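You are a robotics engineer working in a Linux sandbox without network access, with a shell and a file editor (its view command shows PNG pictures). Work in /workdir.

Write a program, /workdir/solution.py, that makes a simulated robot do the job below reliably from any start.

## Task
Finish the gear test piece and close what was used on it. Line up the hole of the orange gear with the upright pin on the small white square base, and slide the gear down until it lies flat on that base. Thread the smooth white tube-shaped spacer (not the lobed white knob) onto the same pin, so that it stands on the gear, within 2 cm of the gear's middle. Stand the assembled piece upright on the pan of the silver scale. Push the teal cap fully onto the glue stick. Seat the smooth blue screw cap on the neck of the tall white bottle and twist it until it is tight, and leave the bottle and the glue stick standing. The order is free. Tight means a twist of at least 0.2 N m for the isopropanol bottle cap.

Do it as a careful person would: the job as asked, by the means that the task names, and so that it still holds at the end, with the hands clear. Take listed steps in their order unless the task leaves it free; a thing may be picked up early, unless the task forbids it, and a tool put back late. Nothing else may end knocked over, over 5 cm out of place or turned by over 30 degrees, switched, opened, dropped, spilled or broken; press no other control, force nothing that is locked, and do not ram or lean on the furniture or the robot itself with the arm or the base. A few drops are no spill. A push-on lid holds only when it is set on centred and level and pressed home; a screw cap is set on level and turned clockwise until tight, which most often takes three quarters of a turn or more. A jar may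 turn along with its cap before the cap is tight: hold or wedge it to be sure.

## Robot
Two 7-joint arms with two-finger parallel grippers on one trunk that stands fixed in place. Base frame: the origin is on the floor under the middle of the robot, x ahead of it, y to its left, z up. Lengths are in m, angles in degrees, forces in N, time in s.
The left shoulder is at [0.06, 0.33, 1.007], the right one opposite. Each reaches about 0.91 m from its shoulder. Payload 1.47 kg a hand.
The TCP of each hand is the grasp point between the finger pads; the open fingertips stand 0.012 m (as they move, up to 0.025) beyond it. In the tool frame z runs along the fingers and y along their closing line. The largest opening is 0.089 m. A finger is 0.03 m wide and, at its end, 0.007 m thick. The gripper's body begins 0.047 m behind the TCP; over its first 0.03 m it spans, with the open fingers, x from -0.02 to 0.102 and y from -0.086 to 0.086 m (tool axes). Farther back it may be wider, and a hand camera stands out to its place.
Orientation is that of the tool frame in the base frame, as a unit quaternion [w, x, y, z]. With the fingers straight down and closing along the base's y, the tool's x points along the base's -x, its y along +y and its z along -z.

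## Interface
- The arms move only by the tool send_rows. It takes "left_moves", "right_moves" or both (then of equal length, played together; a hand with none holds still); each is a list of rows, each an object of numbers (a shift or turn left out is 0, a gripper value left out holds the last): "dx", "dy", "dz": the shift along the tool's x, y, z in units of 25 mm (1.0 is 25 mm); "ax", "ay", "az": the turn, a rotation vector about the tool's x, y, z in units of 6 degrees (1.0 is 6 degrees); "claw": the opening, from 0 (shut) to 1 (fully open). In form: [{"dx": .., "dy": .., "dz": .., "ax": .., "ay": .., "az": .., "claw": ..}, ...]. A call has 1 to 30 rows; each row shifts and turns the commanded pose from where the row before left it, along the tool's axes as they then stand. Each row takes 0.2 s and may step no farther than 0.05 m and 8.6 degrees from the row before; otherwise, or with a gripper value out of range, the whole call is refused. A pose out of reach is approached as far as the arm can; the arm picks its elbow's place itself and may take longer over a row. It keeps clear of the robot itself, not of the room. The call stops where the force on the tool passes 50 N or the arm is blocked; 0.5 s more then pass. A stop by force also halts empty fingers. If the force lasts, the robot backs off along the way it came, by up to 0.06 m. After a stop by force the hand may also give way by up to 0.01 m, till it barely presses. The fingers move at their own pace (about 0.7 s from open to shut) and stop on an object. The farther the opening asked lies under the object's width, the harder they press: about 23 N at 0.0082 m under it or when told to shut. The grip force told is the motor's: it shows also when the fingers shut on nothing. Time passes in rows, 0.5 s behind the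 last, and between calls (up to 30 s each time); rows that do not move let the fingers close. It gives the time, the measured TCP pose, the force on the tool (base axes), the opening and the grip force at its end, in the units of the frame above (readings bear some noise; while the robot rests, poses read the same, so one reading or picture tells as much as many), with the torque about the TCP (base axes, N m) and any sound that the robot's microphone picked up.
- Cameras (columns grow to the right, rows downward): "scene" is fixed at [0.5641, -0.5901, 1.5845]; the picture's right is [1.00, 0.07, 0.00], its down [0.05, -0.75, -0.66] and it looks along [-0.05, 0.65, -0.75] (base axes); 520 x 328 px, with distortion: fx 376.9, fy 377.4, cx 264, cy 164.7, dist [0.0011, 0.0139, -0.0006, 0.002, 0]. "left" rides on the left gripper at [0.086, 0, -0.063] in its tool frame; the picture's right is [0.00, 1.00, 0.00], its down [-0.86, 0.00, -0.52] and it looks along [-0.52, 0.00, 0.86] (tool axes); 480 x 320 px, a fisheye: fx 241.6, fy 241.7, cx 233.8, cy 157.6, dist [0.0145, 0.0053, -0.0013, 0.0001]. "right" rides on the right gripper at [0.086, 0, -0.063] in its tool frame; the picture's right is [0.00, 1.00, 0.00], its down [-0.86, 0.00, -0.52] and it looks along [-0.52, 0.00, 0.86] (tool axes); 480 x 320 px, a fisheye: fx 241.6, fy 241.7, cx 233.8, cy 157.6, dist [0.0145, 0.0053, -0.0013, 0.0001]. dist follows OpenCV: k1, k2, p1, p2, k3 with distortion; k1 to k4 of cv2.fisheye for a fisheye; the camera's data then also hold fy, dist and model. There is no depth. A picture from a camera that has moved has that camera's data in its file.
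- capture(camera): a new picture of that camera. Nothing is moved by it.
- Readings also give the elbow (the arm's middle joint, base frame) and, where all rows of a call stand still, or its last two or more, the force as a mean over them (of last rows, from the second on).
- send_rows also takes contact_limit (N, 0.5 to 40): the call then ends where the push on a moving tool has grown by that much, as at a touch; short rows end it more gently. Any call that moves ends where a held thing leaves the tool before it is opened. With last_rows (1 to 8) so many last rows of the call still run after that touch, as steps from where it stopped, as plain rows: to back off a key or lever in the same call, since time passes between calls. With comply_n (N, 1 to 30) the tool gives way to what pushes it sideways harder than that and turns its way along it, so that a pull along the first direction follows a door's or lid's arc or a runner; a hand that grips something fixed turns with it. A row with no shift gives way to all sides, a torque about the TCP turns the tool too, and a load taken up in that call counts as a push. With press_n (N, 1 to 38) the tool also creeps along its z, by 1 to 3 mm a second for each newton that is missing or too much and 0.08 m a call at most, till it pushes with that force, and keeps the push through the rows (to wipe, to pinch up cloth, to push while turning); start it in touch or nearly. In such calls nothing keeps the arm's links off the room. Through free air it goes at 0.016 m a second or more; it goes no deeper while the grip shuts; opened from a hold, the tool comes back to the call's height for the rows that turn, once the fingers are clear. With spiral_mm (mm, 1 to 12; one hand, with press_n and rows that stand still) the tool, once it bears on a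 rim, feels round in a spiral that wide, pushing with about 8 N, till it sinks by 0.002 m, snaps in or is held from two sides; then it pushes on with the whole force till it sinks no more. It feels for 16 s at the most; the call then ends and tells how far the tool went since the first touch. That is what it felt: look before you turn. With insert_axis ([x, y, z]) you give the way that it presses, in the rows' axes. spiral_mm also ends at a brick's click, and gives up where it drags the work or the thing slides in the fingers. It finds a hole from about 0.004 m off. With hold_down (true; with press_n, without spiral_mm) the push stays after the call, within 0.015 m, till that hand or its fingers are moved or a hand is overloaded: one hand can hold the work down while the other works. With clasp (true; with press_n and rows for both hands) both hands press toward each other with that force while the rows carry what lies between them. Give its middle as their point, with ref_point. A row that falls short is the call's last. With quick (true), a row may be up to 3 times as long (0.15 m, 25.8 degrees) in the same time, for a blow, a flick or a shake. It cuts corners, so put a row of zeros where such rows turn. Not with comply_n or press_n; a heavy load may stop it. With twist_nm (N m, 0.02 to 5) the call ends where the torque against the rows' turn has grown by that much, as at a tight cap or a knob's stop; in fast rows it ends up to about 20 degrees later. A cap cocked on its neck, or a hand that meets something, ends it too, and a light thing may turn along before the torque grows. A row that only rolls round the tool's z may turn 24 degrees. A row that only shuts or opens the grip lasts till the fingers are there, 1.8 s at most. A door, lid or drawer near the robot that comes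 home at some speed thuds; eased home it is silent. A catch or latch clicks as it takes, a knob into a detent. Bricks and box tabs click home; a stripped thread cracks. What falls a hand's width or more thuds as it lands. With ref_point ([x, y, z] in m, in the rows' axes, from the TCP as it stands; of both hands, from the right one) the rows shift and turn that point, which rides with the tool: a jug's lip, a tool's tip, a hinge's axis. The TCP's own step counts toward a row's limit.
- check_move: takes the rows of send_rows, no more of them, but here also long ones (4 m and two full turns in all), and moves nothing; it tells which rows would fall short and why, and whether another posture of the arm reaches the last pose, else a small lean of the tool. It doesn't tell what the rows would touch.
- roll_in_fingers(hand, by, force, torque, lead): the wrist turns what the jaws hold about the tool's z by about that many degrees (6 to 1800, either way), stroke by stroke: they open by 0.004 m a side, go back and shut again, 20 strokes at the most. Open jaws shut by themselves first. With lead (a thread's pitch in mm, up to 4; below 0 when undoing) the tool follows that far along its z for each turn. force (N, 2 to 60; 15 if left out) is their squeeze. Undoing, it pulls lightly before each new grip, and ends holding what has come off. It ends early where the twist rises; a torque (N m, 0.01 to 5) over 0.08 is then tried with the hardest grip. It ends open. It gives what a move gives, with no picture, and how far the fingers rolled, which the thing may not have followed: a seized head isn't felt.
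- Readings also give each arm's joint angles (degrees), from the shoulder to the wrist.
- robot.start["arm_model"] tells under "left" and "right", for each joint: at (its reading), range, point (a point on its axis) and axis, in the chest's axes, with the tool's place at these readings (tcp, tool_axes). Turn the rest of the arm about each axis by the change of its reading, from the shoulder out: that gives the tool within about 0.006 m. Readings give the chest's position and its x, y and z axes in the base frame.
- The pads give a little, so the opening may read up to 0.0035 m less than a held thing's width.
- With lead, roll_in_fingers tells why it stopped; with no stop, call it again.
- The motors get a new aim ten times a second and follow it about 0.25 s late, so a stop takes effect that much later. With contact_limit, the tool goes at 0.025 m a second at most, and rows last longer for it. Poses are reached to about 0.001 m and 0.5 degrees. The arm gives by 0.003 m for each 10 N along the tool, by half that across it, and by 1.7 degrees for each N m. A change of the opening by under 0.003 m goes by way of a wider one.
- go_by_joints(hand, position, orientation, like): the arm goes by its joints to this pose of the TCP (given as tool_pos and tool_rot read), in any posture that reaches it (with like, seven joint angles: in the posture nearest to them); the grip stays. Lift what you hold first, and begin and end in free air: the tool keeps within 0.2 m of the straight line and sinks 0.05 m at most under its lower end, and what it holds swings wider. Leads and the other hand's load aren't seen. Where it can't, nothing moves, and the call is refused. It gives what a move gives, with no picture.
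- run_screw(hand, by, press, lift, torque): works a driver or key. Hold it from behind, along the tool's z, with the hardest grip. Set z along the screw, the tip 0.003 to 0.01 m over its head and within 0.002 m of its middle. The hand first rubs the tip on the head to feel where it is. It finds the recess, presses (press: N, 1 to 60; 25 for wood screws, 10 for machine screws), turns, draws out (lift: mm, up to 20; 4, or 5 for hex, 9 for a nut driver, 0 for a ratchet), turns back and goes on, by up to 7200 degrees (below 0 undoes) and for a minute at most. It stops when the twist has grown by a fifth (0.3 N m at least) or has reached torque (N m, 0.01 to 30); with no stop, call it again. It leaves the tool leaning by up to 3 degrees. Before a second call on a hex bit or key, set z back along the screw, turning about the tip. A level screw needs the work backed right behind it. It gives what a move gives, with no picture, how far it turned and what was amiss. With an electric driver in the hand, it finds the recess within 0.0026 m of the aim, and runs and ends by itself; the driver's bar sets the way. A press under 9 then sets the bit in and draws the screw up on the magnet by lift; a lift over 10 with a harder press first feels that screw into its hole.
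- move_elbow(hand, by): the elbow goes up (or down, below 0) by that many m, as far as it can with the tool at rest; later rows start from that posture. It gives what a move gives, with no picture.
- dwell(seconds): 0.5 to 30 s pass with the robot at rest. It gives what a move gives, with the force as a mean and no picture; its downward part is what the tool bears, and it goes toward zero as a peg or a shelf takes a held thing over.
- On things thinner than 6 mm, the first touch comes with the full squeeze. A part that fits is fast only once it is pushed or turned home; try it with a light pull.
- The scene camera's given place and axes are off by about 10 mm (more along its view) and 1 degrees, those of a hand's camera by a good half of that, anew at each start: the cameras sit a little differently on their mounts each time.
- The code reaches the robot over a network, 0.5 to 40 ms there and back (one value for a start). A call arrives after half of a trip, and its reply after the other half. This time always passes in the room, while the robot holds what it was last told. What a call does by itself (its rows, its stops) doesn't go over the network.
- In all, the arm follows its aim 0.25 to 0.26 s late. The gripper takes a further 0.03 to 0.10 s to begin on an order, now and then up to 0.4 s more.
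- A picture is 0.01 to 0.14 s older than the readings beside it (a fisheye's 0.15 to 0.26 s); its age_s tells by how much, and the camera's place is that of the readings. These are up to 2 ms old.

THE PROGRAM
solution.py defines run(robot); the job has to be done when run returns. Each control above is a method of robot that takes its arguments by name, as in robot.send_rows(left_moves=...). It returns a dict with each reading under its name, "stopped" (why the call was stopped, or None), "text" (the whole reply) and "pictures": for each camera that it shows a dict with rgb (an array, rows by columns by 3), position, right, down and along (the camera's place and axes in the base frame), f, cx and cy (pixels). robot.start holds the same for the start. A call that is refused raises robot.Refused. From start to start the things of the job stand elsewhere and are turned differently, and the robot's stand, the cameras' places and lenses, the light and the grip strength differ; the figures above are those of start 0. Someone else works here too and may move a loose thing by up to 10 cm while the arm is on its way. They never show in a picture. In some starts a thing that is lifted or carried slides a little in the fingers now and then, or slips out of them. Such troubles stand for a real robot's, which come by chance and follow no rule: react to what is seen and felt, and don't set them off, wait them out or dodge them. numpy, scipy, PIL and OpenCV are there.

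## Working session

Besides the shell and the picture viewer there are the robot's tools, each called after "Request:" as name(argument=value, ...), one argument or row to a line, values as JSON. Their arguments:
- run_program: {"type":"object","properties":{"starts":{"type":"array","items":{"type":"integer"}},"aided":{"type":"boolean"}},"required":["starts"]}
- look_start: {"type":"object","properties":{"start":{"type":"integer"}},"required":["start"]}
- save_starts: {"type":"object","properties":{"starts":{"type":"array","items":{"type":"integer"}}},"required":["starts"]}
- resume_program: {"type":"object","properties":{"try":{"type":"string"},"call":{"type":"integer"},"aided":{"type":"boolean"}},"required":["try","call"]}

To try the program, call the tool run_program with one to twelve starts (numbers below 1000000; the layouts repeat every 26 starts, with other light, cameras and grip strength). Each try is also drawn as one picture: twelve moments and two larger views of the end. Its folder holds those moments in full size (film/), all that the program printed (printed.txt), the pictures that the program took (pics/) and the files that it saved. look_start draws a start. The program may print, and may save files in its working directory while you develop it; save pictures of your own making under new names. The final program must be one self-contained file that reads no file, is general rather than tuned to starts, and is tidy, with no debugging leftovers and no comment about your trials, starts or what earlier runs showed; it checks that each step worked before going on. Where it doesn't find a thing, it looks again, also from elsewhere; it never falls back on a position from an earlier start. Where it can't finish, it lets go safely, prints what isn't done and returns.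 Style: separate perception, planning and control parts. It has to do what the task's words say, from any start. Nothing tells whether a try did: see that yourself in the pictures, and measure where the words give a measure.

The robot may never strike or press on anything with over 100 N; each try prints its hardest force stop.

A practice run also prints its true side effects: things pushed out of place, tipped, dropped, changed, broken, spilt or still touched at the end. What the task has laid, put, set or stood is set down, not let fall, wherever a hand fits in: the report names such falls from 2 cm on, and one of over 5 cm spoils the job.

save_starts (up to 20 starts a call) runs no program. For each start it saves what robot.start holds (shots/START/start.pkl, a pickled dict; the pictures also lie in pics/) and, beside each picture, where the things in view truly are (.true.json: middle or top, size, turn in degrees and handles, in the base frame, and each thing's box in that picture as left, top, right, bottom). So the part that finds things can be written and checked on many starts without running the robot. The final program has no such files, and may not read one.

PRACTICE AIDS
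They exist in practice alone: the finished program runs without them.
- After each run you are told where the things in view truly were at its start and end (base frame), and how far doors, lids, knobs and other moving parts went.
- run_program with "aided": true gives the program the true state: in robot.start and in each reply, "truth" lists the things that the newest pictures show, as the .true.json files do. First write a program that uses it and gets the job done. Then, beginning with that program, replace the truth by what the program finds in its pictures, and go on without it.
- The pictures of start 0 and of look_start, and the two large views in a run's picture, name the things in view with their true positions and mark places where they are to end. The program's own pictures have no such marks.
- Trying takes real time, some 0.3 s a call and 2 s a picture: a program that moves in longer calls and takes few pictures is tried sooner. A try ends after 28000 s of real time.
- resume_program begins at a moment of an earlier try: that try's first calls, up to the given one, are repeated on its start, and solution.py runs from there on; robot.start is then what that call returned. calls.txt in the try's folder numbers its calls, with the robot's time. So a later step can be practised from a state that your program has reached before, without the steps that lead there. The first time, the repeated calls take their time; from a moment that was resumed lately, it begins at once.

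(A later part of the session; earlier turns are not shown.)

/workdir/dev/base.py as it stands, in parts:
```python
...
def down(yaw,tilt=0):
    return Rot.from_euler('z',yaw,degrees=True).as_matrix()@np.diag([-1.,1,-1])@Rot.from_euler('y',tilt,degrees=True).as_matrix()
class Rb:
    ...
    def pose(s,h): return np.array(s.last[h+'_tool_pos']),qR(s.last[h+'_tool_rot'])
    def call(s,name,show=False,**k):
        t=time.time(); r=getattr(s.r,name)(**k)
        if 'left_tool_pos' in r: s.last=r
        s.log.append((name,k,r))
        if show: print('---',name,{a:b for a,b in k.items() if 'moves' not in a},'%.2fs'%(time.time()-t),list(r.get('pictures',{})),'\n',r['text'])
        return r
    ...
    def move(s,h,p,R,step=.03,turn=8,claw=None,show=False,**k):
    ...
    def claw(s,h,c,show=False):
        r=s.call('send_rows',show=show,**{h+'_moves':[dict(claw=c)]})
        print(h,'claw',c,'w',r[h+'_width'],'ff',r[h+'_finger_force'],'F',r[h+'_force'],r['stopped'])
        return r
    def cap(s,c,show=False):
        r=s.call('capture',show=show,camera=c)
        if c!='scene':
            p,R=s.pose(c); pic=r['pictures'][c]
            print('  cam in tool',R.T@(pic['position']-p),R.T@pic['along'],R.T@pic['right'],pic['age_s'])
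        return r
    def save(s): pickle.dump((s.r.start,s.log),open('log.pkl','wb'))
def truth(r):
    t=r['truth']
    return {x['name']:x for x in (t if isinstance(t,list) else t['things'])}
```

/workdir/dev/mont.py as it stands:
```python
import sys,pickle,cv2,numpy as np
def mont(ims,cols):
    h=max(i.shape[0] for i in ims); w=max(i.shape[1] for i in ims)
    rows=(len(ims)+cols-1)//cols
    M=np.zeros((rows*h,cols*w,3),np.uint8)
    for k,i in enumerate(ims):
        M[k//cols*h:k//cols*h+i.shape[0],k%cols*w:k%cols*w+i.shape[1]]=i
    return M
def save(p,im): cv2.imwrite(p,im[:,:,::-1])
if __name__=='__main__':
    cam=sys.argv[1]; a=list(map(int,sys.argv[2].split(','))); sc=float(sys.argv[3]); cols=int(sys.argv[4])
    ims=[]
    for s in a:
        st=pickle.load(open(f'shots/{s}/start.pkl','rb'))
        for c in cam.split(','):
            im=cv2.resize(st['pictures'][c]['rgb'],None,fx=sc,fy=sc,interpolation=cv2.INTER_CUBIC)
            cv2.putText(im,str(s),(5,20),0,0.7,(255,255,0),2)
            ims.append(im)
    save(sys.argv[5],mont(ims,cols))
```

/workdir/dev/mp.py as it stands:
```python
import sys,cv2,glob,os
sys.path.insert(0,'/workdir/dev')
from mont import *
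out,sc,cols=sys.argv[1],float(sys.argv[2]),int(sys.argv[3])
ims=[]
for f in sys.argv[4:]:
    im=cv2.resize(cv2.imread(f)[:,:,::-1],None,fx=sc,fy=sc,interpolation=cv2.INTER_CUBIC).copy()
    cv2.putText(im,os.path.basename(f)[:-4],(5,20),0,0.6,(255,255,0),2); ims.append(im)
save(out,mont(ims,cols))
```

View /workdir/view/a.png

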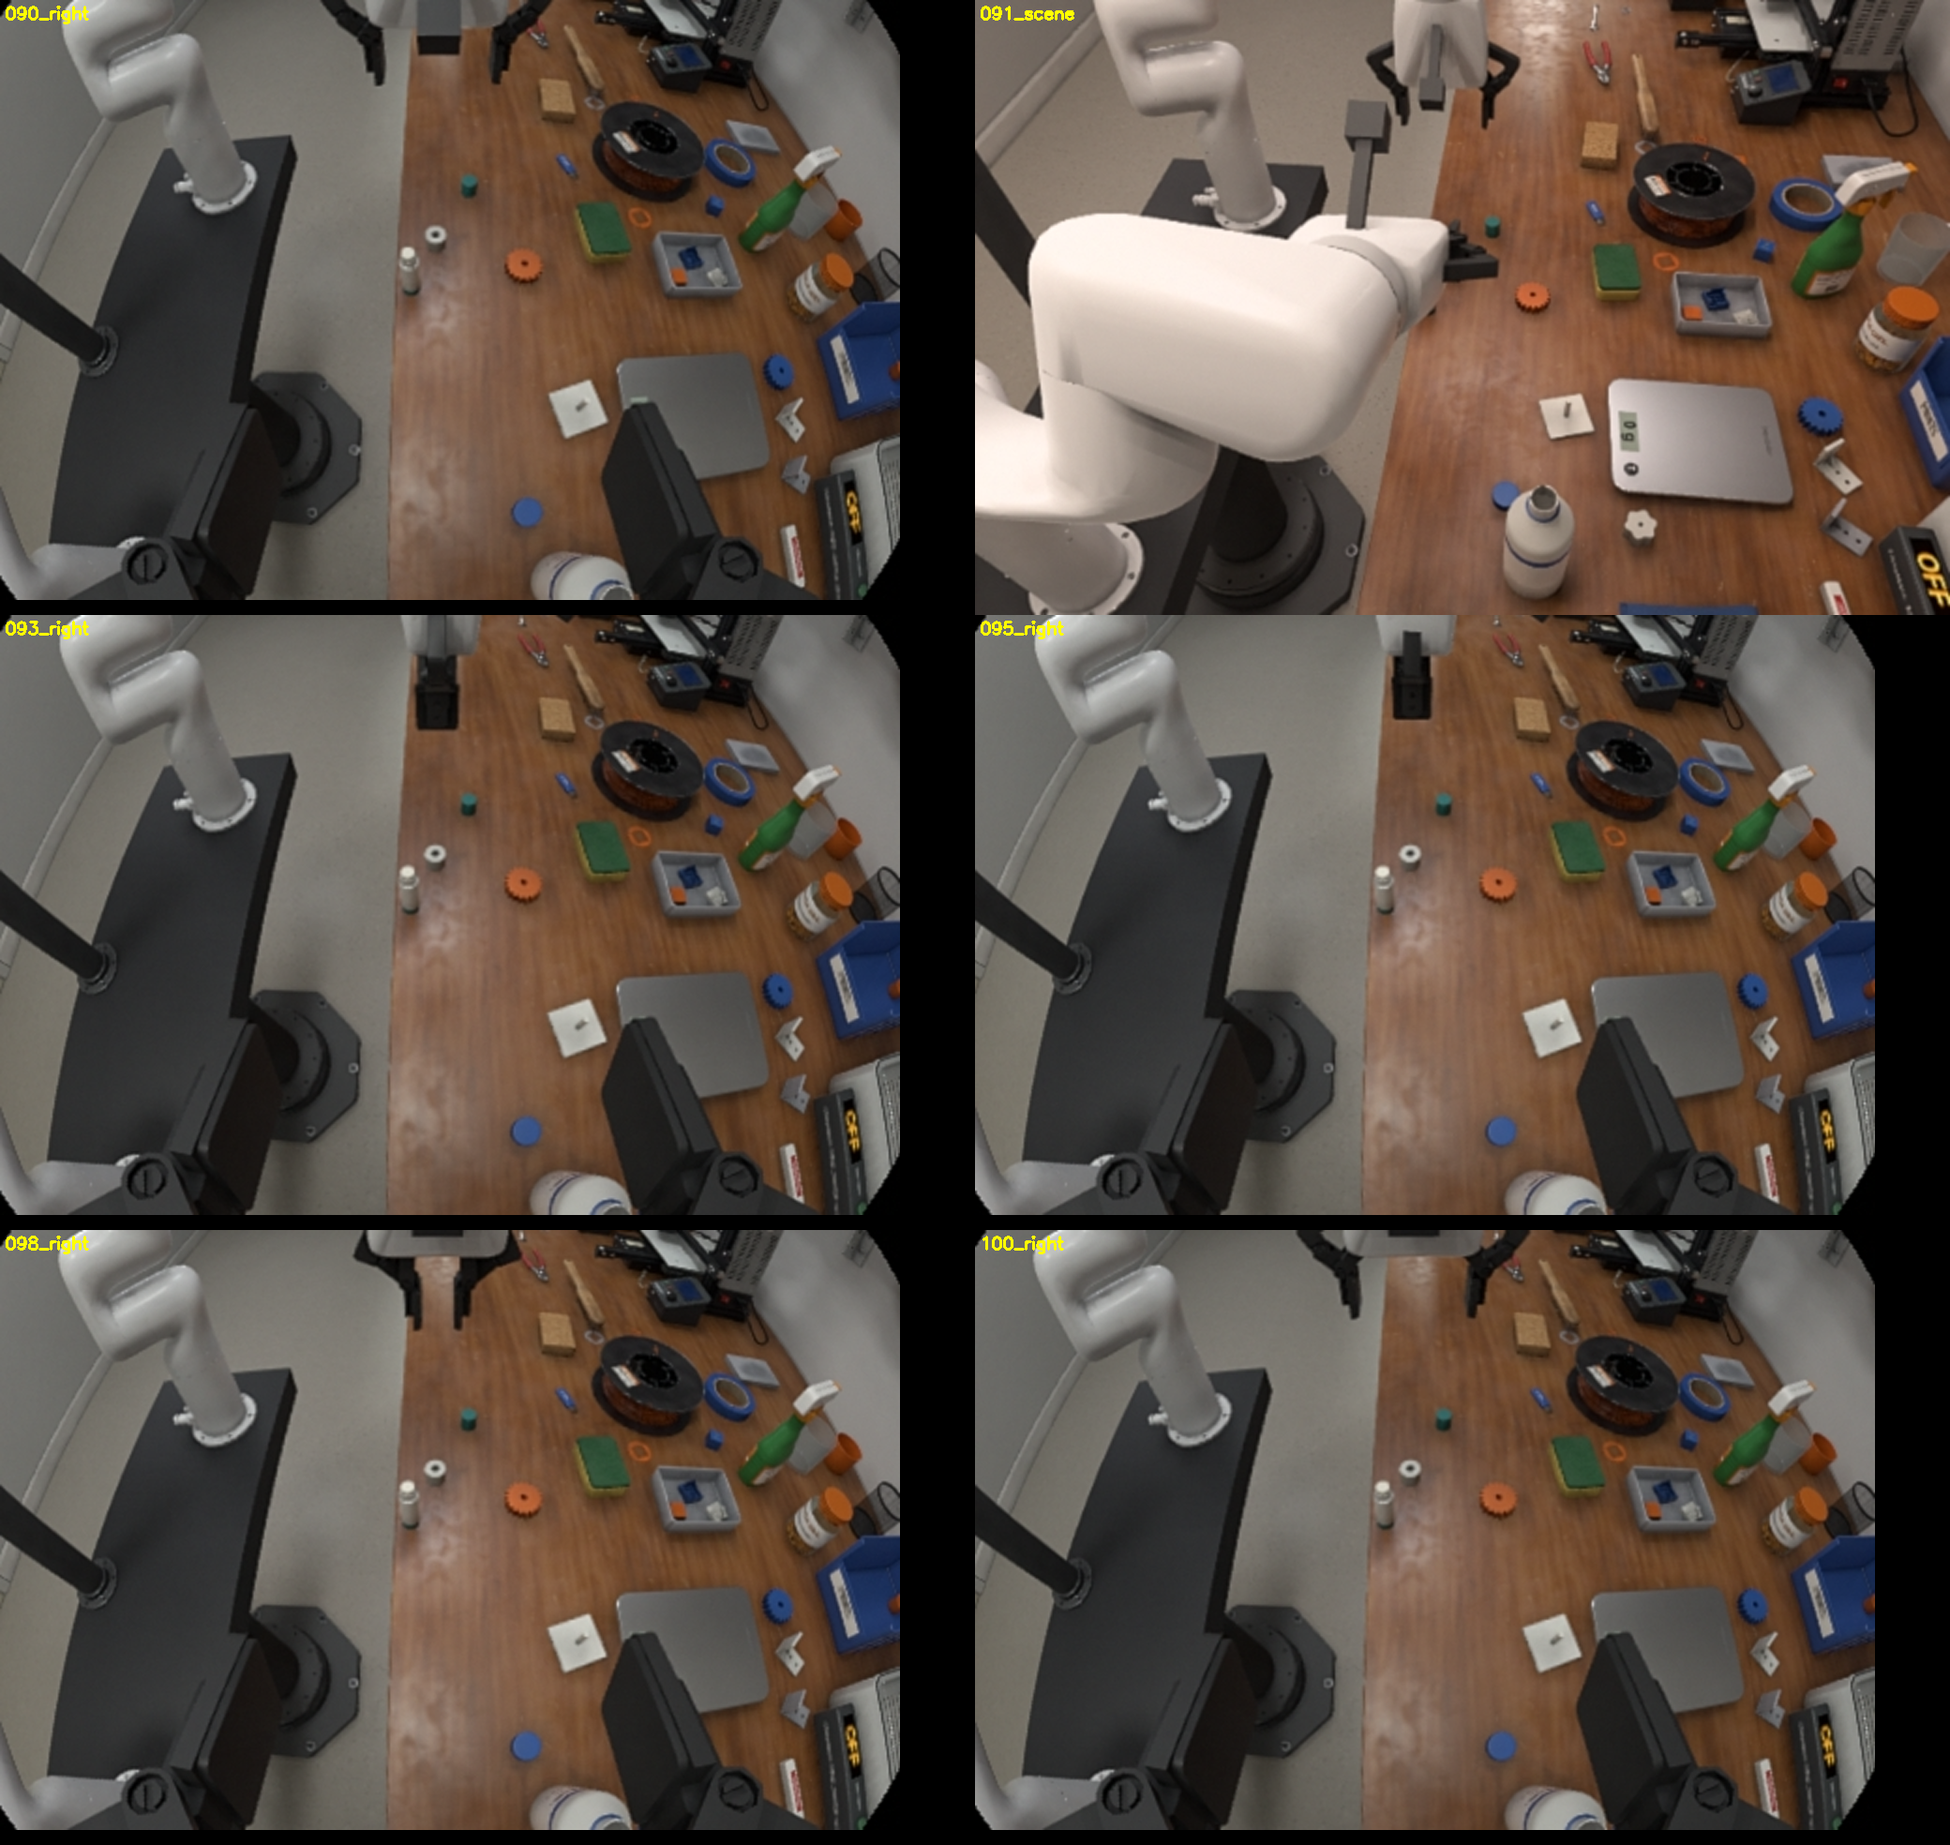

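```bash
cd /workdir; cat >> dev/base.py <<'E'
def ext(w): return .0122+np.sqrt(.055**2-(.035465-(.089-w)/2)**2)-.04204
def fine(b,h,tgt,R,n=4,tol=.0004):
    for j in range(n):
        e=np.array(tgt)-b.pose(h)[0]
        if np.linalg.norm(e[:2])<tol: break
        b.move(h,b.cmd[h][0]+e*.8,R)
def tr(r,names):
    T=truth(r)
    for n in names:
        if n in T: print('   TRUE',T[n])
E
cat > dev/e3.py <<'E'
def run(robot):
    b=Rb(robot)
    try:
        h='left'
        T=truth(robot.start)
        P=lambda n:np.array(T[n]['centre'])
        b.move('right',[.36,-.3,1.15],down(0))
        b.move(h,[.5,0.12,1.0],down(0)); b.move(h,[.5,0.12,1.0],down(150))
        R=down(150)
        def pick(n,w,lift=.003,R=R):
            g=P(n); z=.76+lift+ext(w)
            p=b.cmd[h][0]
            b.move(h,[p[0],p[1],.92],R)
            b.move(h,[g[0],g[1],.92],R,claw=min(1,(w+.02)/.089))
            b.move(h,[g[0],g[1],z],R); fine(b,h,[g[0],g[1],z],R); b.cap(h)
            b.claw(h,0); tr(b.cap(h),[n])
            b.move(h,[g[0],g[1],.92],R); tr(b.cap(h),[n])
            return z-.76
        def put(n,t,top,off,depth,R=R):
            g=P(t)
            b.move(h,[g[0],g[1],.92],R)
            b.move(h,[g[0],g[1],top+off+.035],R); b.cap(h)
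            b.move(h,[g[0],g[1],top+off+.005],R); fine(b,h,[g[0],g[1],top+off+.005],R); tr(b.cap(h),[n,t])
            r=b.move(h,b.cmd[h][0]-[0,0,depth+.008],R,step=.003,contact_limit=4)
            print('SUNK',top+off-b.pose(h)[0][2]); tr(b.cap(h),[n,t])
            return top+off-b.pose(h)[0][2]
        off=pick('printed gear',.052)
        s=put('printed gear','printed test axle',.805,off,.038)
        if s<.03:
            b.call('send_rows',show=True,left_moves=[{'dx':0}]*5,press_n=10,spiral_mm=4); b.cmd[h]=b.pose(h)
        b.claw(h,.8); b.move(h,b.cmd[h][0]+[0,0,.08],R); tr(b.cap(h),['printed gear','printed test axle'])
        off=pick('printed spacer',.03,.006)
        s=put('printed spacer','printed test axle',.805,off,.022)
        if s<.015:
            b.call('send_rows',show=True,left_moves=[{'dx':0}]*5,press_n=10,spiral_mm=4); b.cmd[h]=b.pose(h)
        b.claw(h,.6); b.move(h,b.cmd[h][0]+[0,0,.08],R); tr(b.cap(h),['printed gear','printed spacer','printed test axle'])
        off=pick('glue stick cap',.025,.008)
        s=put('glue stick cap','glue stick',.847,off,.028)
        for f in (5,10,15,20):
            r=b.call('send_rows',show=True,left_moves=[{'dx':0}]*5,press_n=f); b.cmd[h]=b.pose(h)
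            print('SUNK',.847+off-b.pose(h)[0][2]); tr(r,['glue stick cap','glue stick'])
        b.cap(h)
        b.claw(h,.6); b.move(h,b.cmd[h][0]+[0,0,.06],R); tr(b.cap(h),['glue stick cap','glue stick'])
        b.move(h,[.4,.3,1.1],R)
        h='right'
        b.move(h,[.5,-.2,1.05],down(0)); R=down(-100)
        b.move(h,[.5,-.15,1.05],R); R=down(-120);b.move(h,[.5,-.15,1.05],R)
        n='isopropanol bottle cap'; g=P(n); z=.76+.004+ext(.034); off=z-.76
        b.move(h,[g[0],g[1],1.05],R,claw=.6); b.cap(h); b.cap('scene')
        b.move(h,[g[0],g[1],z],R,contact_limit=5); fine(b,h,[g[0],g[1],z],R); b.cap(h); b.cap('scene')
        b.claw(h,0); b.cap(h)
        b.move(h,[g[0],g[1],1.03],R)
        g=P('isopropanol bottle');top=.943
        b.move(h,[g[0],g[1],1.03],R); b.cap(h)
        R=down(-30)
        b.move(h,[g[0],g[1],top+off+.005],R); fine(b,h,[g[0],g[1],top+off+.005],R); b.cap(h)
        r=b.move(h,b.cmd[h][0]-[0,0,.025],R,step=.003,contact_limit=4)
        print('SUNK',top+off-b.pose(h)[0][2]); tr(b.cap(h),[n,'isopropanol bottle'])
    finally: b.save()
E
cat dev/base.py dev/e3.py > solution.py
```

```text
(no output)
```

Request:
run_program(
  starts=[0],
  aided=true,
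)

```text
start 0: the program ran to its end; ended at 117 s after 105 calls; force stops 0; side effects: ipa bottle/cap is still touched; picture: runs/006_start0/film.png
truly, at the start (base frame, m): printed gear middle [0.572, 0.132, 0.768], turned 91.0 degrees; test axle foot top [0.624, -0.076, 0.767], turned -74.0 degrees; printed spacer middle [0.447, 0.176, 0.772], turned 162.0 degrees; printed test axle middle [0.624, -0.076, 0.782], turned -74.0 degrees; kitchen scale pan top [0.808, -0.1, 0.778], turned -90.0 degrees; glue stick middle [0.413, 0.102, 0.803], turned 135.0 degrees; isopropanol bottle middle [0.587, -0.285, 0.851], turned 164.0 degrees; glue stick cap middle [0.5, 0.28, 0.774], turned -90.0 degrees; isopropanol bottle cap middle [0.55, -0.2, 0.768], turned -90.0 degrees
truly, at the end (base frame, m): printed gear middle [0.623, -0.077, 0.776], turned 91.0 degrees; test axle foot top [0.624, -0.076, 0.767], turned -74.0 degrees; printed spacer middle [0.624, -0.076, 0.796], turned 161.0 degrees; printed test axle middle [0.624, -0.076, 0.782], turned -74.0 degrees; kitchen scale pan top [0.808, -0.1, 0.778], turned -90.0 degrees; glue stick middle [0.415, 0.101, 0.803], turned 135.0 degrees; isopropanol bottle middle [0.586, -0.285, 0.852], turned 164.0 degrees; isopropanol bottle cap middle [0.587, -0.285, 0.942], turned 0.0 degrees; printed knob middle [0.71, -0.23, 0.772], turned 12.0 degrees; kitchen scale tare button middle [0.704, -0.155, 0.779], slid to -0.0 (shut 0.0, open 0.002); cleaning cloth middle [0.765, -0.385, 0.763], its own corners [[0.684, -0.314, 0.761], [0.683, -0.32, 0.763], [0.687, -0.319, 0.764], [0.691, -0.316, 0.766]], 27% lying open; glue stick cap middle [0.415, 0.101, 0.842], turned -90.0 degrees; kitchen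 scale middle [0.79, -0.1, 0.769], turned -90.0 degrees; marker pen middle [0.924, -0.332, 0.769], turned 96.0 degrees; printed bracket middle [0.955, -0.21, 0.78], turned -39.0 degrees; usb stick middle [0.675, 0.34, 0.764], turned -70.0 degrees
truly, parts that move: kitchen scale tare button slides from 0 (shut) to 2 (open) mm: -0 at the start, -0 to -0 on the way, -0 at the end; top pedestal drawer slides from 0 (shut) to 455 (open) mm: 0 at the start, 0 to 0 on the way, 0 at the end
40.7, -61.0]
  cam in tool [ 0.0866  0.     -0.0635] [-0.5174  0.0003  0.8558] [0.0012 1.     0.0004] 0.209
right claw 0 w 0.0332 ff 22.7 F [0.9, 0.1, -0.7] None
  cam in tool [ 0.0867  0.0003 -0.0634] [-0.5175 -0.0007  0.8556] [-0.0004  1.      0.0005] 0.222
right t 107.6 to [ 0.55 -0.2   1.03] err mm [-1.3 -1.3 -1.5] deg [-0.1566  0.042  -0.0978] F [-0.2, 0.1, 0.8] w 0.0332 None [53.4, 6.9, -41.1, 100.5, 4.6, 74.5, -48.6]
right t 109.0 to [ 0.587 -0.285  1.03 ] err mm [-1.8 -0.3 -2. ] deg [-0.0573  0.0992  0.0015] F [0.1, 0.2, -0.1] w 0.0332 None [46.5, 13.4, -47.0, 95.0, 10.0, 76.1, -62.2]
  cam in tool [ 0.0865  0.     -0.0636] [-0.5178  0.0004  0.8555] [-0.      1.     -0.0005] 0.219
right t 111.9 to [ 0.587  -0.285   0.9766] err mm [-1.2    -0.5    -3.7802] deg [-0.2512 -0.0514 -0.1583] F [0.3, 0.9, -0.2] w 0.0332 None [38.7, 13.3, -37.3, 102.5, 8.5, 67.1, -151.0]
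right t 112.6 to [ 0.588  -0.2846  0.9796] err mm [-1.16   -0.9    -3.8044] deg [-0.2214  0.0593 -0.2689] F [0.0, 0.3, -0.1] w 0.0332 None [38.6, 13.4, -37.3, 101.9, 8.5, 67.6, -150.9]
right t 113.3 to [ 0.5881 -0.2842  0.9802] err mm [-1.22   -1.6    -3.5285] deg [-0.2214  0.0593 -0.2689] F [1.2, -0.2, 0.6] w 0.0332 None [38.6, 13.4, -37.3, 101.8, 8.4, 67.8, -150.9]
right t 114.1 to [ 0.5882 -0.2836  0.9801] err mm [-1.6    -1.04   -3.1327] deg [-0.2214  0.0593 -0.2689] F [0.0, 0.1, -0.9] w 0.0332 None [38.6, 13.4, -37.2, 101.7, 8.4, 67.8, -150.7]
right t 114.8 to [ 0.5885 -0.2839  0.9798] err mm [-0.52   -1.82   -2.7969] deg [-0.2214  0.0593 -0.2689] F [-0.3, 0.1, -1.2] w 0.0332 None [38.5, 13.6, -37.2, 101.4, 8.6, 67.9, -150.9]
  cam in tool [ 0.0861  0.0004 -0.0634] [-0.5187 -0.001   0.855 ] [-0.0002  1.      0.001 ] 0.216
right t 116.8 to [ 0.5885 -0.2839  0.9548] err mm [-1.52   -0.92    7.4031] deg [-0.3322  0.089  -0.2689] F [-0.8, -0.3, -0.2] w 0.0332 stopped in row 8 (right hand): the force on the tool changed by as much as was asked; the commanded pose now lies on the row's line, as far along as the tool got [38.2, 14.1, -36.7, 103.3, 8.8, 65.6, -151.0]
SUNK 0.00938020557660535
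  cam in tool [ 0.0861  0.0003 -0.0634] [-0.5181 -0.0003  0.8553] [0.0003 1.     0.0005] 0.2
   TRUE {'name': 'isopropanol bottle cap', 'centre': [0.587, -0.285, 0.942], 'size': [0.034, 0.034, 0.016], 'yaw': 0.0, 'tilt': 0, 'foot_top_z': [0.934, 0.95]}
   TRUE {'name': 'isopropanol bottle', 'centre': [0.586, -0.285, 0.852], 'size': [0.07, 0.07, 0.183], 'yaw': 164.0, 'tilt': 0, 'foot_top_z': [0.76, 0.943]}
```

```bash
cd /workdir/runs/006_start0; grep -v -E "cam in tool|^right_|^chest|elbow|joint|left_width|tool_rot" printed.txt | sed 's/deg \[[^]]*\]//; s/None \[.*//' | cut -c1-200 | head -190; ls pics/*.png | wc -l
```

```text
right t 1.5 to [ 0.36 -0.3   1.15] err mm [-1.  -1.1 -2.5]  F [-0.8, 0.8, -1.2] w 0.0888 
left t 3.2 to [0.5  0.12 1.  ] err mm [0.8 1.1 0.8]  F [-0.2, 0.2, -0.5] w 0.0887 
left t 7.6 to [0.5  0.12 1.  ] err mm [-0.4  0.4 -0.1]  F [-0.2, 0.3, 0.1] w 0.0887 
left t 8.7 to [0.5  0.12 0.92] err mm [0.8 0.5 1.4]  F [0.4, 0.5, 0.6] w 0.0887 
left t 10.3 to [0.572 0.132 0.92 ] err mm [ 0.5  0.5 -1.5]  F [-0.2, -0.5, 0.2] w 0.0721 
left t 11.8 to [0.572  0.132  0.7855] err mm [ 0.5     0.3    -1.3781]  F [1.0, 0.7, 0.8] w 0.0721 
left t 12.6 to [0.5716 0.1318 0.7866] err mm [-0.3     0.44   -1.1807]  F [-0.2, 0.0, 0.5] w 0.0721 
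left t 13.3 to [0.5722 0.1316 0.7866] err mm [-0.76    0.6    -1.0432]  F [0.2, -0.1, -0.4] w 0.0721 
left t 14.0 to [0.5726 0.1314 0.7865] err mm [-0.24   -0.04   -0.8457]  F [0.7, -0.5, 0.2] w 0.0721 
left t 14.7 to [0.5723 0.1319 0.7864] err mm [-0.12   -0.32   -0.7682]  F [-1.0, -0.2, -0.1] w 0.0721 
left claw 0 w 0.0527 ff 22.5 F [-0.2, 0.0, -0.3] None
   TRUE {'name': 'printed gear', 'centre': [0.572, 0.132, 0.768], 'size': [0.053, 0.05, 0.016], 'yaw': 91.0, 'tilt': 0, 'foot_top_z': [0.76, 0.776]}
left t 18.1 to [0.572 0.132 0.92 ] err mm [ 1.1 -0.2 -0.8]  F [-0.4, -0.3, -0.6] w 0.0527 
   TRUE {'name': 'printed gear', 'centre': [0.573, 0.132, 0.901], 'size': [0.053, 0.05, 0.016], 'yaw': 91.0, 'tilt': 0, 'foot_top_z': [0.893, 0.909]}
left t 20.4 to [ 0.624 -0.076  0.92 ] err mm [ 0.3  0.9 -0.2]  F [-0.7, -0.8, -0.3] w 0.0527 
left t 21.3 to [ 0.624  -0.076   0.8655] err mm [-0.8     0.      0.5219]  F [0.6, 0.8, -0.4] w 0.0527 
left t 22.4 to [ 0.624  -0.076   0.8355] err mm [-0.7     0.     -0.6781]  F [-0.4, -0.7, 0.7] w 0.0527 
left t 23.1 to [ 0.6246 -0.076   0.836 ] err mm [-0.16   -0.1     0.4793]  F [0.1, 0.8, 0.0] w 0.0527 
left t 23.9 to [ 0.6242 -0.0759  0.8352] err mm [ 0.06   -0.08    0.8968]  F [-0.7, 0.2, -0.4] w 0.0527 
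   TRUE {'name': 'printed gear', 'centre': [0.624, -0.076, 0.818], 'size': [0.053, 0.05, 0.016], 'yaw': 91.0, 'tilt': 0, 'foot_top_z': [0.81, 0.826]}
   TRUE {'name': 'printed test axle', 'centre': [0.624, -0.076, 0.782], 'size': [0.06, 0.06, 0.045], 'yaw': -74.0, 'tilt': 0, 'foot_top_z': [0.76, 0.805]}
left t 27.6 to [ 0.6242 -0.0759  0.7892] err mm [-0.34   -0.88    4.6968]  F [0.2, 0.0, 0.0] w 0.0527 stopped in row 16 (left hand): the force on the tool changed by as much as was asked; the commande
SUNK 0.03657814957545802
   TRUE {'name': 'printed gear', 'centre': [0.623, -0.076, 0.776], 'size': [0.053, 0.05, 0.016], 'yaw': 91.0, 'tilt': 0, 'foot_top_z': [0.768, 0.784]}
   TRUE {'name': 'printed test axle', 'centre': [0.624, -0.076, 0.782], 'size': [0.06, 0.06, 0.045], 'yaw': -74.0, 'tilt': 0, 'foot_top_z': [0.76, 0.805]}
left claw 0.8 w 0.0708 ff 0.1 F [-0.9, -0.6, 0.0] None
left t 30.5 to [ 0.6239 -0.0768  0.8739] err mm [ 0.   0.8 -1.2]  F [0.3, 0.2, 0.0] w 0.0708 
   TRUE {'name': 'printed gear', 'centre': [0.623, -0.077, 0.776], 'size': [0.053, 0.05, 0.016], 'yaw': 91.0, 'tilt': 0, 'foot_top_z': [0.768, 0.784]}
   TRUE {'name': 'printed test axle', 'centre': [0.624, -0.076, 0.782], 'size': [0.06, 0.06, 0.045], 'yaw': -74.0, 'tilt': 0, 'foot_top_z': [0.76, 0.805]}
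left t 31.6 to [ 0.6239 -0.0768  0.92  ] err mm [-0.3  2.6 -0.9]  F [-0.5, 0.2, 0.3] w 0.0708 
left t 35.0 to [0.447 0.176 0.92 ] err mm [ 1.  -0.4 -0.6]  F [1.0, -0.3, 0.0] w 0.0499 
left t 36.6 to [0.447  0.176  0.7908] err mm [-0.3     1.4    -0.1356]  F [-0.2, 0.1, -1.7] w 0.0499 
left t 37.3 to [0.4472 0.1749 0.7909] err mm [ 0.06   0.62  -0.244]  F [0.3, 0.2, 1.1] w 0.0499 
left t 38.0 to [0.447  0.1753 0.7911] err mm [0.3    1.22   0.7475]  F [0.3, 0.1, -0.3] w 0.0499 
left t 38.7 to [0.4468 0.1749 0.7903] err mm [0.14  1.82  0.519]  F [-0.5, 1.7, 0.6] w 0.0499 
left t 39.5 to [0.4468 0.1743 0.7903] err mm [ 0.16    1.28   -0.5094]  F [0.8, 0.6, 0.1] w 0.0499 
left claw 0 w 0.0298 ff 22.7 F [0.1, 0.7, 0.6] None
   TRUE {'name': 'printed spacer', 'centre': [0.447, 0.175, 0.773], 'size': [0.03, 0.029, 0.025], 'yaw': 161.0, 'tilt': 0, 'foot_top_z': [0.76, 0.785]}
left t 42.2 to [0.447 0.176 0.92 ] err mm [-0.4  0.6 -0.2]  F [-0.5, 0.0, 0.4] w 0.0298 
   TRUE {'name': 'printed spacer', 'centre': [0.446, 0.177, 0.903], 'size': [0.03, 0.029, 0.025], 'yaw': 161.0, 'tilt': 0, 'foot_top_z': [0.89, 0.915]}
left t 45.6 to [ 0.624 -0.076  0.92 ] err mm [1.3 1.  0.5]  F [-0.1, 0.6, -0.3] w 0.0298 
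left t 46.7 to [ 0.624  -0.076   0.8708] err mm [0.3    0.8    1.2644]  F [0.8, 0.6, 0.5] w 0.0298 
left t 47.8 to [ 0.624  -0.076   0.8408] err mm [-0.5    -0.1     0.4644]  F [-0.1, -0.4, -0.5] w 0.0298 
left t 49.3 to [ 0.6244 -0.0759  0.8405] err mm [0.4   0.22  0.736]  F [0.7, -0.2, 0.9] w 0.0298 
left t 50.0 to [ 0.6238 -0.0762  0.8402] err mm [-0.26    0.16   -0.4725]  F [-1.1, 0.1, -0.8] w 0.0298 
left t 50.7 to [ 0.6242 -0.0762  0.8411] err mm [-0.26   1.36  -0.781]  F [-0.4, 0.1, -0.5] w 0.0298 
left t 51.5 to [ 0.6242 -0.0771  0.8415] err mm [-0.24    0.82    0.3906]  F [0.9, 0.1, 0.3] w 0.0298 
   TRUE {'name': 'printed spacer', 'centre': [0.624, -0.076, 0.825], 'size': [0.03, 0.029, 0.025], 'yaw': 161.0, 'tilt': 0, 'foot_top_z': [0.812, 0.837]}
   TRUE {'name': 'printed test axle', 'centre': [0.624, -0.076, 0.782], 'size': [0.06, 0.06, 0.045], 'yaw': -74.0, 'tilt': 0, 'foot_top_z': [0.76, 0.805]}
left t 54.2 to [ 0.6242 -0.0771  0.8115] err mm [0.56   0.92   2.1906]  F [-1.0, 0.6, 3.3] w 0.0298 
SUNK 0.022135577500379533
   TRUE {'name': 'printed spacer', 'centre': [0.624, -0.076, 0.796], 'size': [0.03, 0.029, 0.025], 'yaw': 161.0, 'tilt': 0, 'foot_top_z': [0.784, 0.809]}
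   TRUE {'name': 'printed test axle', 'centre': [0.624, -0.076, 0.782], 'size': [0.06, 0.06, 0.045], 'yaw': -74.0, 'tilt': 0, 'foot_top_z': [0.76, 0.805]}
left claw 0.6 w 0.0539 ff 0.0 F [-0.2, 0.0, 0.6] None
left t 56.5 to [ 0.6242 -0.0771  0.8915] err mm [0.36   0.62   0.4906]  F [-0.3, -0.5, 0.0] w 0.0536 
   TRUE {'name': 'printed gear', 'centre': [0.623, -0.077, 0.776], 'size': [0.053, 0.05, 0.016], 'yaw': 91.0, 'tilt': 0, 'foot_top_z': [0.768, 0.784]}
   TRUE {'name': 'printed spacer', 'centre': [0.624, -0.076, 0.796], 'size': [0.03, 0.029, 0.025], 'yaw': 161.0, 'tilt': 0, 'foot_top_z': [0.784, 0.809]}
   TRUE {'name': 'printed test axle', 'centre': [0.624, -0.076, 0.782], 'size': [0.06, 0.06, 0.045], 'yaw': -74.0, 'tilt': 0, 'foot_top_z': [0.76, 0.805]}
left t 57.3 to [ 0.6242 -0.0771  0.92  ] err mm [0.26 0.32 0.  ]  F [0.4, 0.5, 0.2] w 0.0536 
left t 60.4 to [0.5  0.28 0.92] err mm [-1.6  1.2  0.1]  F [0.5, 0.7, 1.0] w 0.0447 
left t 61.9 to [0.5    0.28   0.7931] err mm [-0.5     1.1    -0.5507]  F [0.0, 0.3, -0.2] w 0.0447 
left t 62.7 to [0.5004 0.2791 0.7935] err mm [-1.2     0.28   -0.5913]  F [0.3, -0.8, 0.2] w 0.0447 
left t 63.4 to [0.501  0.2796 0.7936] err mm [-0.54   -0.3    -0.5119]  F [-0.5, 0.1, -0.3] w 0.0447 
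left t 64.1 to [0.5006 0.2802 0.7936] err mm [-0.14    0.14   -0.4725]  F [-0.3, 0.2, 0.1] w 0.0447 
left t 64.8 to [0.5002 0.2799 0.7935] err mm [ 0.36    0.28   -0.3331]  F [-0.4, 0.2, 0.5] w 0.0447 
left claw 0 w 0.0247 ff 22.8 F [0.1, 0.1, -0.2] None
   TRUE {'name': 'glue stick cap', 'centre': [0.5, 0.28, 0.774], 'size': [0.025, 0.025, 0.028], 'yaw': -90.0, 'tilt': 0, 'foot_top_z': [0.76, 0.788]}
left t 67.7 to [0.5  0.28 0.92] err mm [ 1.   1.1 -0.3]  F [0.6, 1.0, -0.3] w 0.0247 
   TRUE {'name': 'glue stick cap', 'centre': [0.501, 0.281, 0.901], 'size': [0.025, 0.025, 0.028], 'yaw': -90.0, 'tilt': 0, 'foot_top_z': [0.887, 0.915]}
left t 69.6 to [0.413 0.102 0.92 ] err mm [1.4 0.5 0.5]  F [0.0, -0.6, -0.6] w 0.0247 
left t 70.3 to [0.413  0.102  0.9151] err mm [1.4    0.8    0.4493]  F [0.0, -0.3, 0.5] w 0.0247 
left t 71.3 to [0.413  0.102  0.8851] err mm [1.2    0.2    1.0493]  F [-0.5, -0.1, 0.0] w 0.0247 
left t 72.0 to [0.412  0.1018 0.8842] err mm [1.26   0.26   0.3887]  F [0.2, 0.3, -0.8] w 0.0247 
   TRUE {'name': 'glue stick cap', 'centre': [0.413, 0.102, 0.866], 'size': [0.025, 0.025, 0.028], 'yaw': -90.0, 'tilt': 0, 'foot_top_z': [0.852, 0.88]}
   TRUE {'name': 'glue stick', 'centre': [0.413, 0.102, 0.803], 'size': [0.025, 0.025, 0.087], 'yaw': 135.0, 'tilt': 0, 'foot_top_z': [0.76, 0.847]}
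left t 73.9 to [0.412  0.1018 0.8482] err mm [ 0.86    0.66   24.7887]  F [0.0, 0.7, 0.2] w 0.0247 stopped in row 7 (left hand): the force on the tool changed by as much as was asked; the commanded po
SUNK 0.007050743982933927
   TRUE {'name': 'glue stick cap', 'centre': [0.413, 0.102, 0.854], 'size': [0.025, 0.025, 0.028], 'yaw': -90.0, 'tilt': 0, 'foot_top_z': [0.84, 0.868]}
   TRUE {'name': 'glue stick', 'centre': [0.413, 0.102, 0.804], 'size': [0.025, 0.025, 0.087], 'yaw': 135.0, 'tilt': 0, 'foot_top_z': [0.76, 0.847]}
--- send_rows {'press_n': 5} 2.15s [] 
 clock: 75.5
left_tool_pos: [0.4126, 0.1026, 0.8652]
left_force: [0.0, 0.1, 0.0]
left_mean force: [0.13, 0.03, 0.46]
left_wrist_torque: [0.02, -0.02, 0.03]
left_finger_force: 22.9
SUNK 0.014850743982933956
   TRUE {'name': 'glue stick cap', 'centre': [0.413, 0.103, 0.846], 'size': [0.025, 0.025, 0.028], 'yaw': -90.0, 'tilt': 0, 'foot_top_z': [0.832, 0.86]}
   TRUE {'name': 'glue stick', 'centre': [0.413, 0.102, 0.804], 'size': [0.025, 0.025, 0.087], 'yaw': 135.0, 'tilt': 0, 'foot_top_z': [0.76, 0.847]}
--- send_rows {'press_n': 10} 2.53s [] 
 clock: 77.0
left_tool_pos: [0.4141, 0.1014, 0.8613]
left_force: [-1.2, 0.6, 9.1]
left_mean force: [-1.07, 0.83, 7.5]
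left_wrist_torque: [0.1, 0.11, 0.0]
left_finger_force: 23.0
heard: snap
SUNK 0.01875074398293397
   TRUE {'name': 'glue stick cap', 'centre': [0.414, 0.101, 0.842], 'size': [0.025, 0.025, 0.028], 'yaw': -90.0, 'tilt': 0, 'foot_top_z': [0.828, 0.856]}
   TRUE {'name': 'glue stick', 'centre': [0.414, 0.101, 0.803], 'size': [0.025, 0.025, 0.087], 'yaw': 135.0, 'tilt': 0, 'foot_top_z': [0.76, 0.847]}
--- send_rows {'press_n': 15} 1.92s [] 
 clock: 78.5
left_tool_pos: [0.415, 0.1008, 0.8612]
left_force: [-2.1, 1.1, 13.9]
left_mean force: [-1.84, 0.92, 13.83]
left_wrist_torque: [0.09, 0.16, -0.03]
left_finger_force: 22.6
SUNK 0.01885074398293396
   TRUE {'name': 'glue stick cap', 'centre': [0.415, 0.101, 0.842], 'size': [0.025, 0.025, 0.028], 'yaw': -90.0, 'tilt': 0, 'foot_top_z': [0.828, 0.856]}
   TRUE {'name': 'glue stick', 'centre': [0.415, 0.101, 0.803], 'size': [0.025, 0.025, 0.087], 'yaw': 135.0, 'tilt': 1, 'foot_top_z': [0.76, 0.847]}
--- send_rows {'press_n': 20} 2.01s [] 
 clock: 80.0
left_tool_pos: [0.4168, 0.1, 0.8608]
left_force: [-2.9, 1.3, 20.7]
left_mean force: [-2.21, 1.28, 19.23]
left_wrist_torque: [0.06, 0.08, -0.03]
left_finger_force: 22.4
SUNK 0.019250743982933916
   TRUE {'name': 'glue stick cap', 'centre': [0.417, 0.1, 0.842], 'size': [0.025, 0.025, 0.028], 'yaw': -90.0, 'tilt': 2, 'foot_top_z': [0.828, 0.857]}
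   TRUE {'name': 'glue stick', 'centre': [0.416, 0.1, 0.803], 'size': [0.025, 0.025, 0.087], 'yaw': 135.0, 'tilt': 2, 'foot_top_z': [0.76, 0.847]}
left claw 0.6 w 0.0529 ff 0.1 F [-0.1, -0.1, 0.8] None
left t 82.6 to [0.4168 0.1    0.9208] err mm [ -3.4   3.  -10.3]  F [-0.6, -1.0, -0.5] w 0.0529 
   TRUE {'name': 'glue stick cap', 'centre': [0.415, 0.101, 0.842], 'size': [0.025, 0.025, 0.028], 'yaw': -90.0, 'tilt': 0, 'foot_top_z': [0.828, 0.856]}
   TRUE {'name': 'glue stick', 'centre': [0.415, 0.101, 0.803], 'size': [0.025, 0.025, 0.087], 'yaw': 135.0, 'tilt': 0, 'foot_top_z': [0.76, 0.847]}
left t 85.0 to [0.4 0.3 1.1] err mm [ -2.2   0.9 -10.4]  F [0.8, 0.8, -0.2] w 0.0529 
right t 87.0 to [ 0.5  -0.2   1.05] err mm [-0.7  0.1 -2.1]  F [1.1, 0.9, -0.1] w 0.0888 
right t 90.2 to [ 0.5  -0.15  1.05] err mm [-0.8 -0.9 -2.7]  F [-0.4, -0.3, -0.2] w 0.0888 
right t 91.3 to [ 0.5  -0.15  1.05] err mm [-0.7 -1.1 -2.7]  F [0.7, -0.2, 0.5] w 0.0888 
right t 92.4 to [ 0.55 -0.2   1.05] err mm [-0.3 -0.2 -2.3]  F [-0.5, -0.8, 0.2] w 0.0531 
right t 103.4 to [ 0.55   -0.2     0.7886] err mm [ 0.8    -0.1    -2.2802]  F [0.3, -0.2, -0.3] w 0.0531 
right t 104.1 to [ 0.5494 -0.1999  0.7904] err mm [ 0.54   -0.08   -1.8044]  F [0.0, -0.3, -0.4] w 0.0531 
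right claw 0 w 0.0332 ff 22.7 F [0.9, 0.1, -0.7] None
right t 107.6 to [ 0.55 -0.2   1.03] err mm [-1.3 -1.3 -1.5]  F [-0.2, 0.1, 0.8] w 0.0332 
right t 109.0 to [ 0.587 -0.285  1.03 ] err mm [-1.8 -0.3 -2. ]  F [0.1, 0.2, -0.1] w 0.0332 
right t 111.9 to [ 0.587  -0.285   0.9766] err mm [-1.2    -0.5    -3.7802]  F [0.3, 0.9, -0.2] w 0.0332 
right t 112.6 to [ 0.588  -0.2846  0.9796] err mm [-1.16   -0.9    -3.8044]  F [0.0, 0.3, -0.1] w 0.0332 
right t 113.3 to [ 0.5881 -0.2842  0.9802] err mm [-1.22   -1.6    -3.5285]  F [1.2, -0.2, 0.6] w 0.0332 
right t 114.1 to [ 0.5882 -0.2836  0.9801] err mm [-1.6    -1.04   -3.1327]  F [0.0, 0.1, -0.9] w 0.0332 
right t 114.8 to [ 0.5885 -0.2839  0.9798] err mm [-0.52   -1.82   -2.7969]  F [-0.3, 0.1, -1.2] w 0.0332 
right t 116.8 to [ 0.5885 -0.2839  0.9548] err mm [-1.52   -0.92    7.4031]  F [-0.8, -0.3, -0.2] w 0.0332 stopped in row 8 (right hand): the force on the tool changed by as much as was asked; the com
SUNK 0.00938020557660535
   TRUE {'name': 'isopropanol bottle cap', 'centre': [0.587, -0.285, 0.942], 'size': [0.034, 0.034, 0.016], 'yaw': 0.0, 'tilt': 0, 'foot_top_z': [0.934, 0.95]}
   TRUE {'name': 'isopropanol bottle', 'centre': [0.586, -0.285, 0.852], 'size': [0.07, 0.07, 0.183], 'yaw': 164.0, 'tilt': 0, 'foot_top_z': [0.76, 0.943]}
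33
```

```bash
cd /workdir; F=($(ls runs/006_start0/pics/*.png | tail -n +4)); python3 dev/mp.py view/a.png 1 4 ${F[@]:0:16};  python3 dev/mp.py view/b.png 1 4 ${F[@]:16:16}
```

```text
(no output)
```

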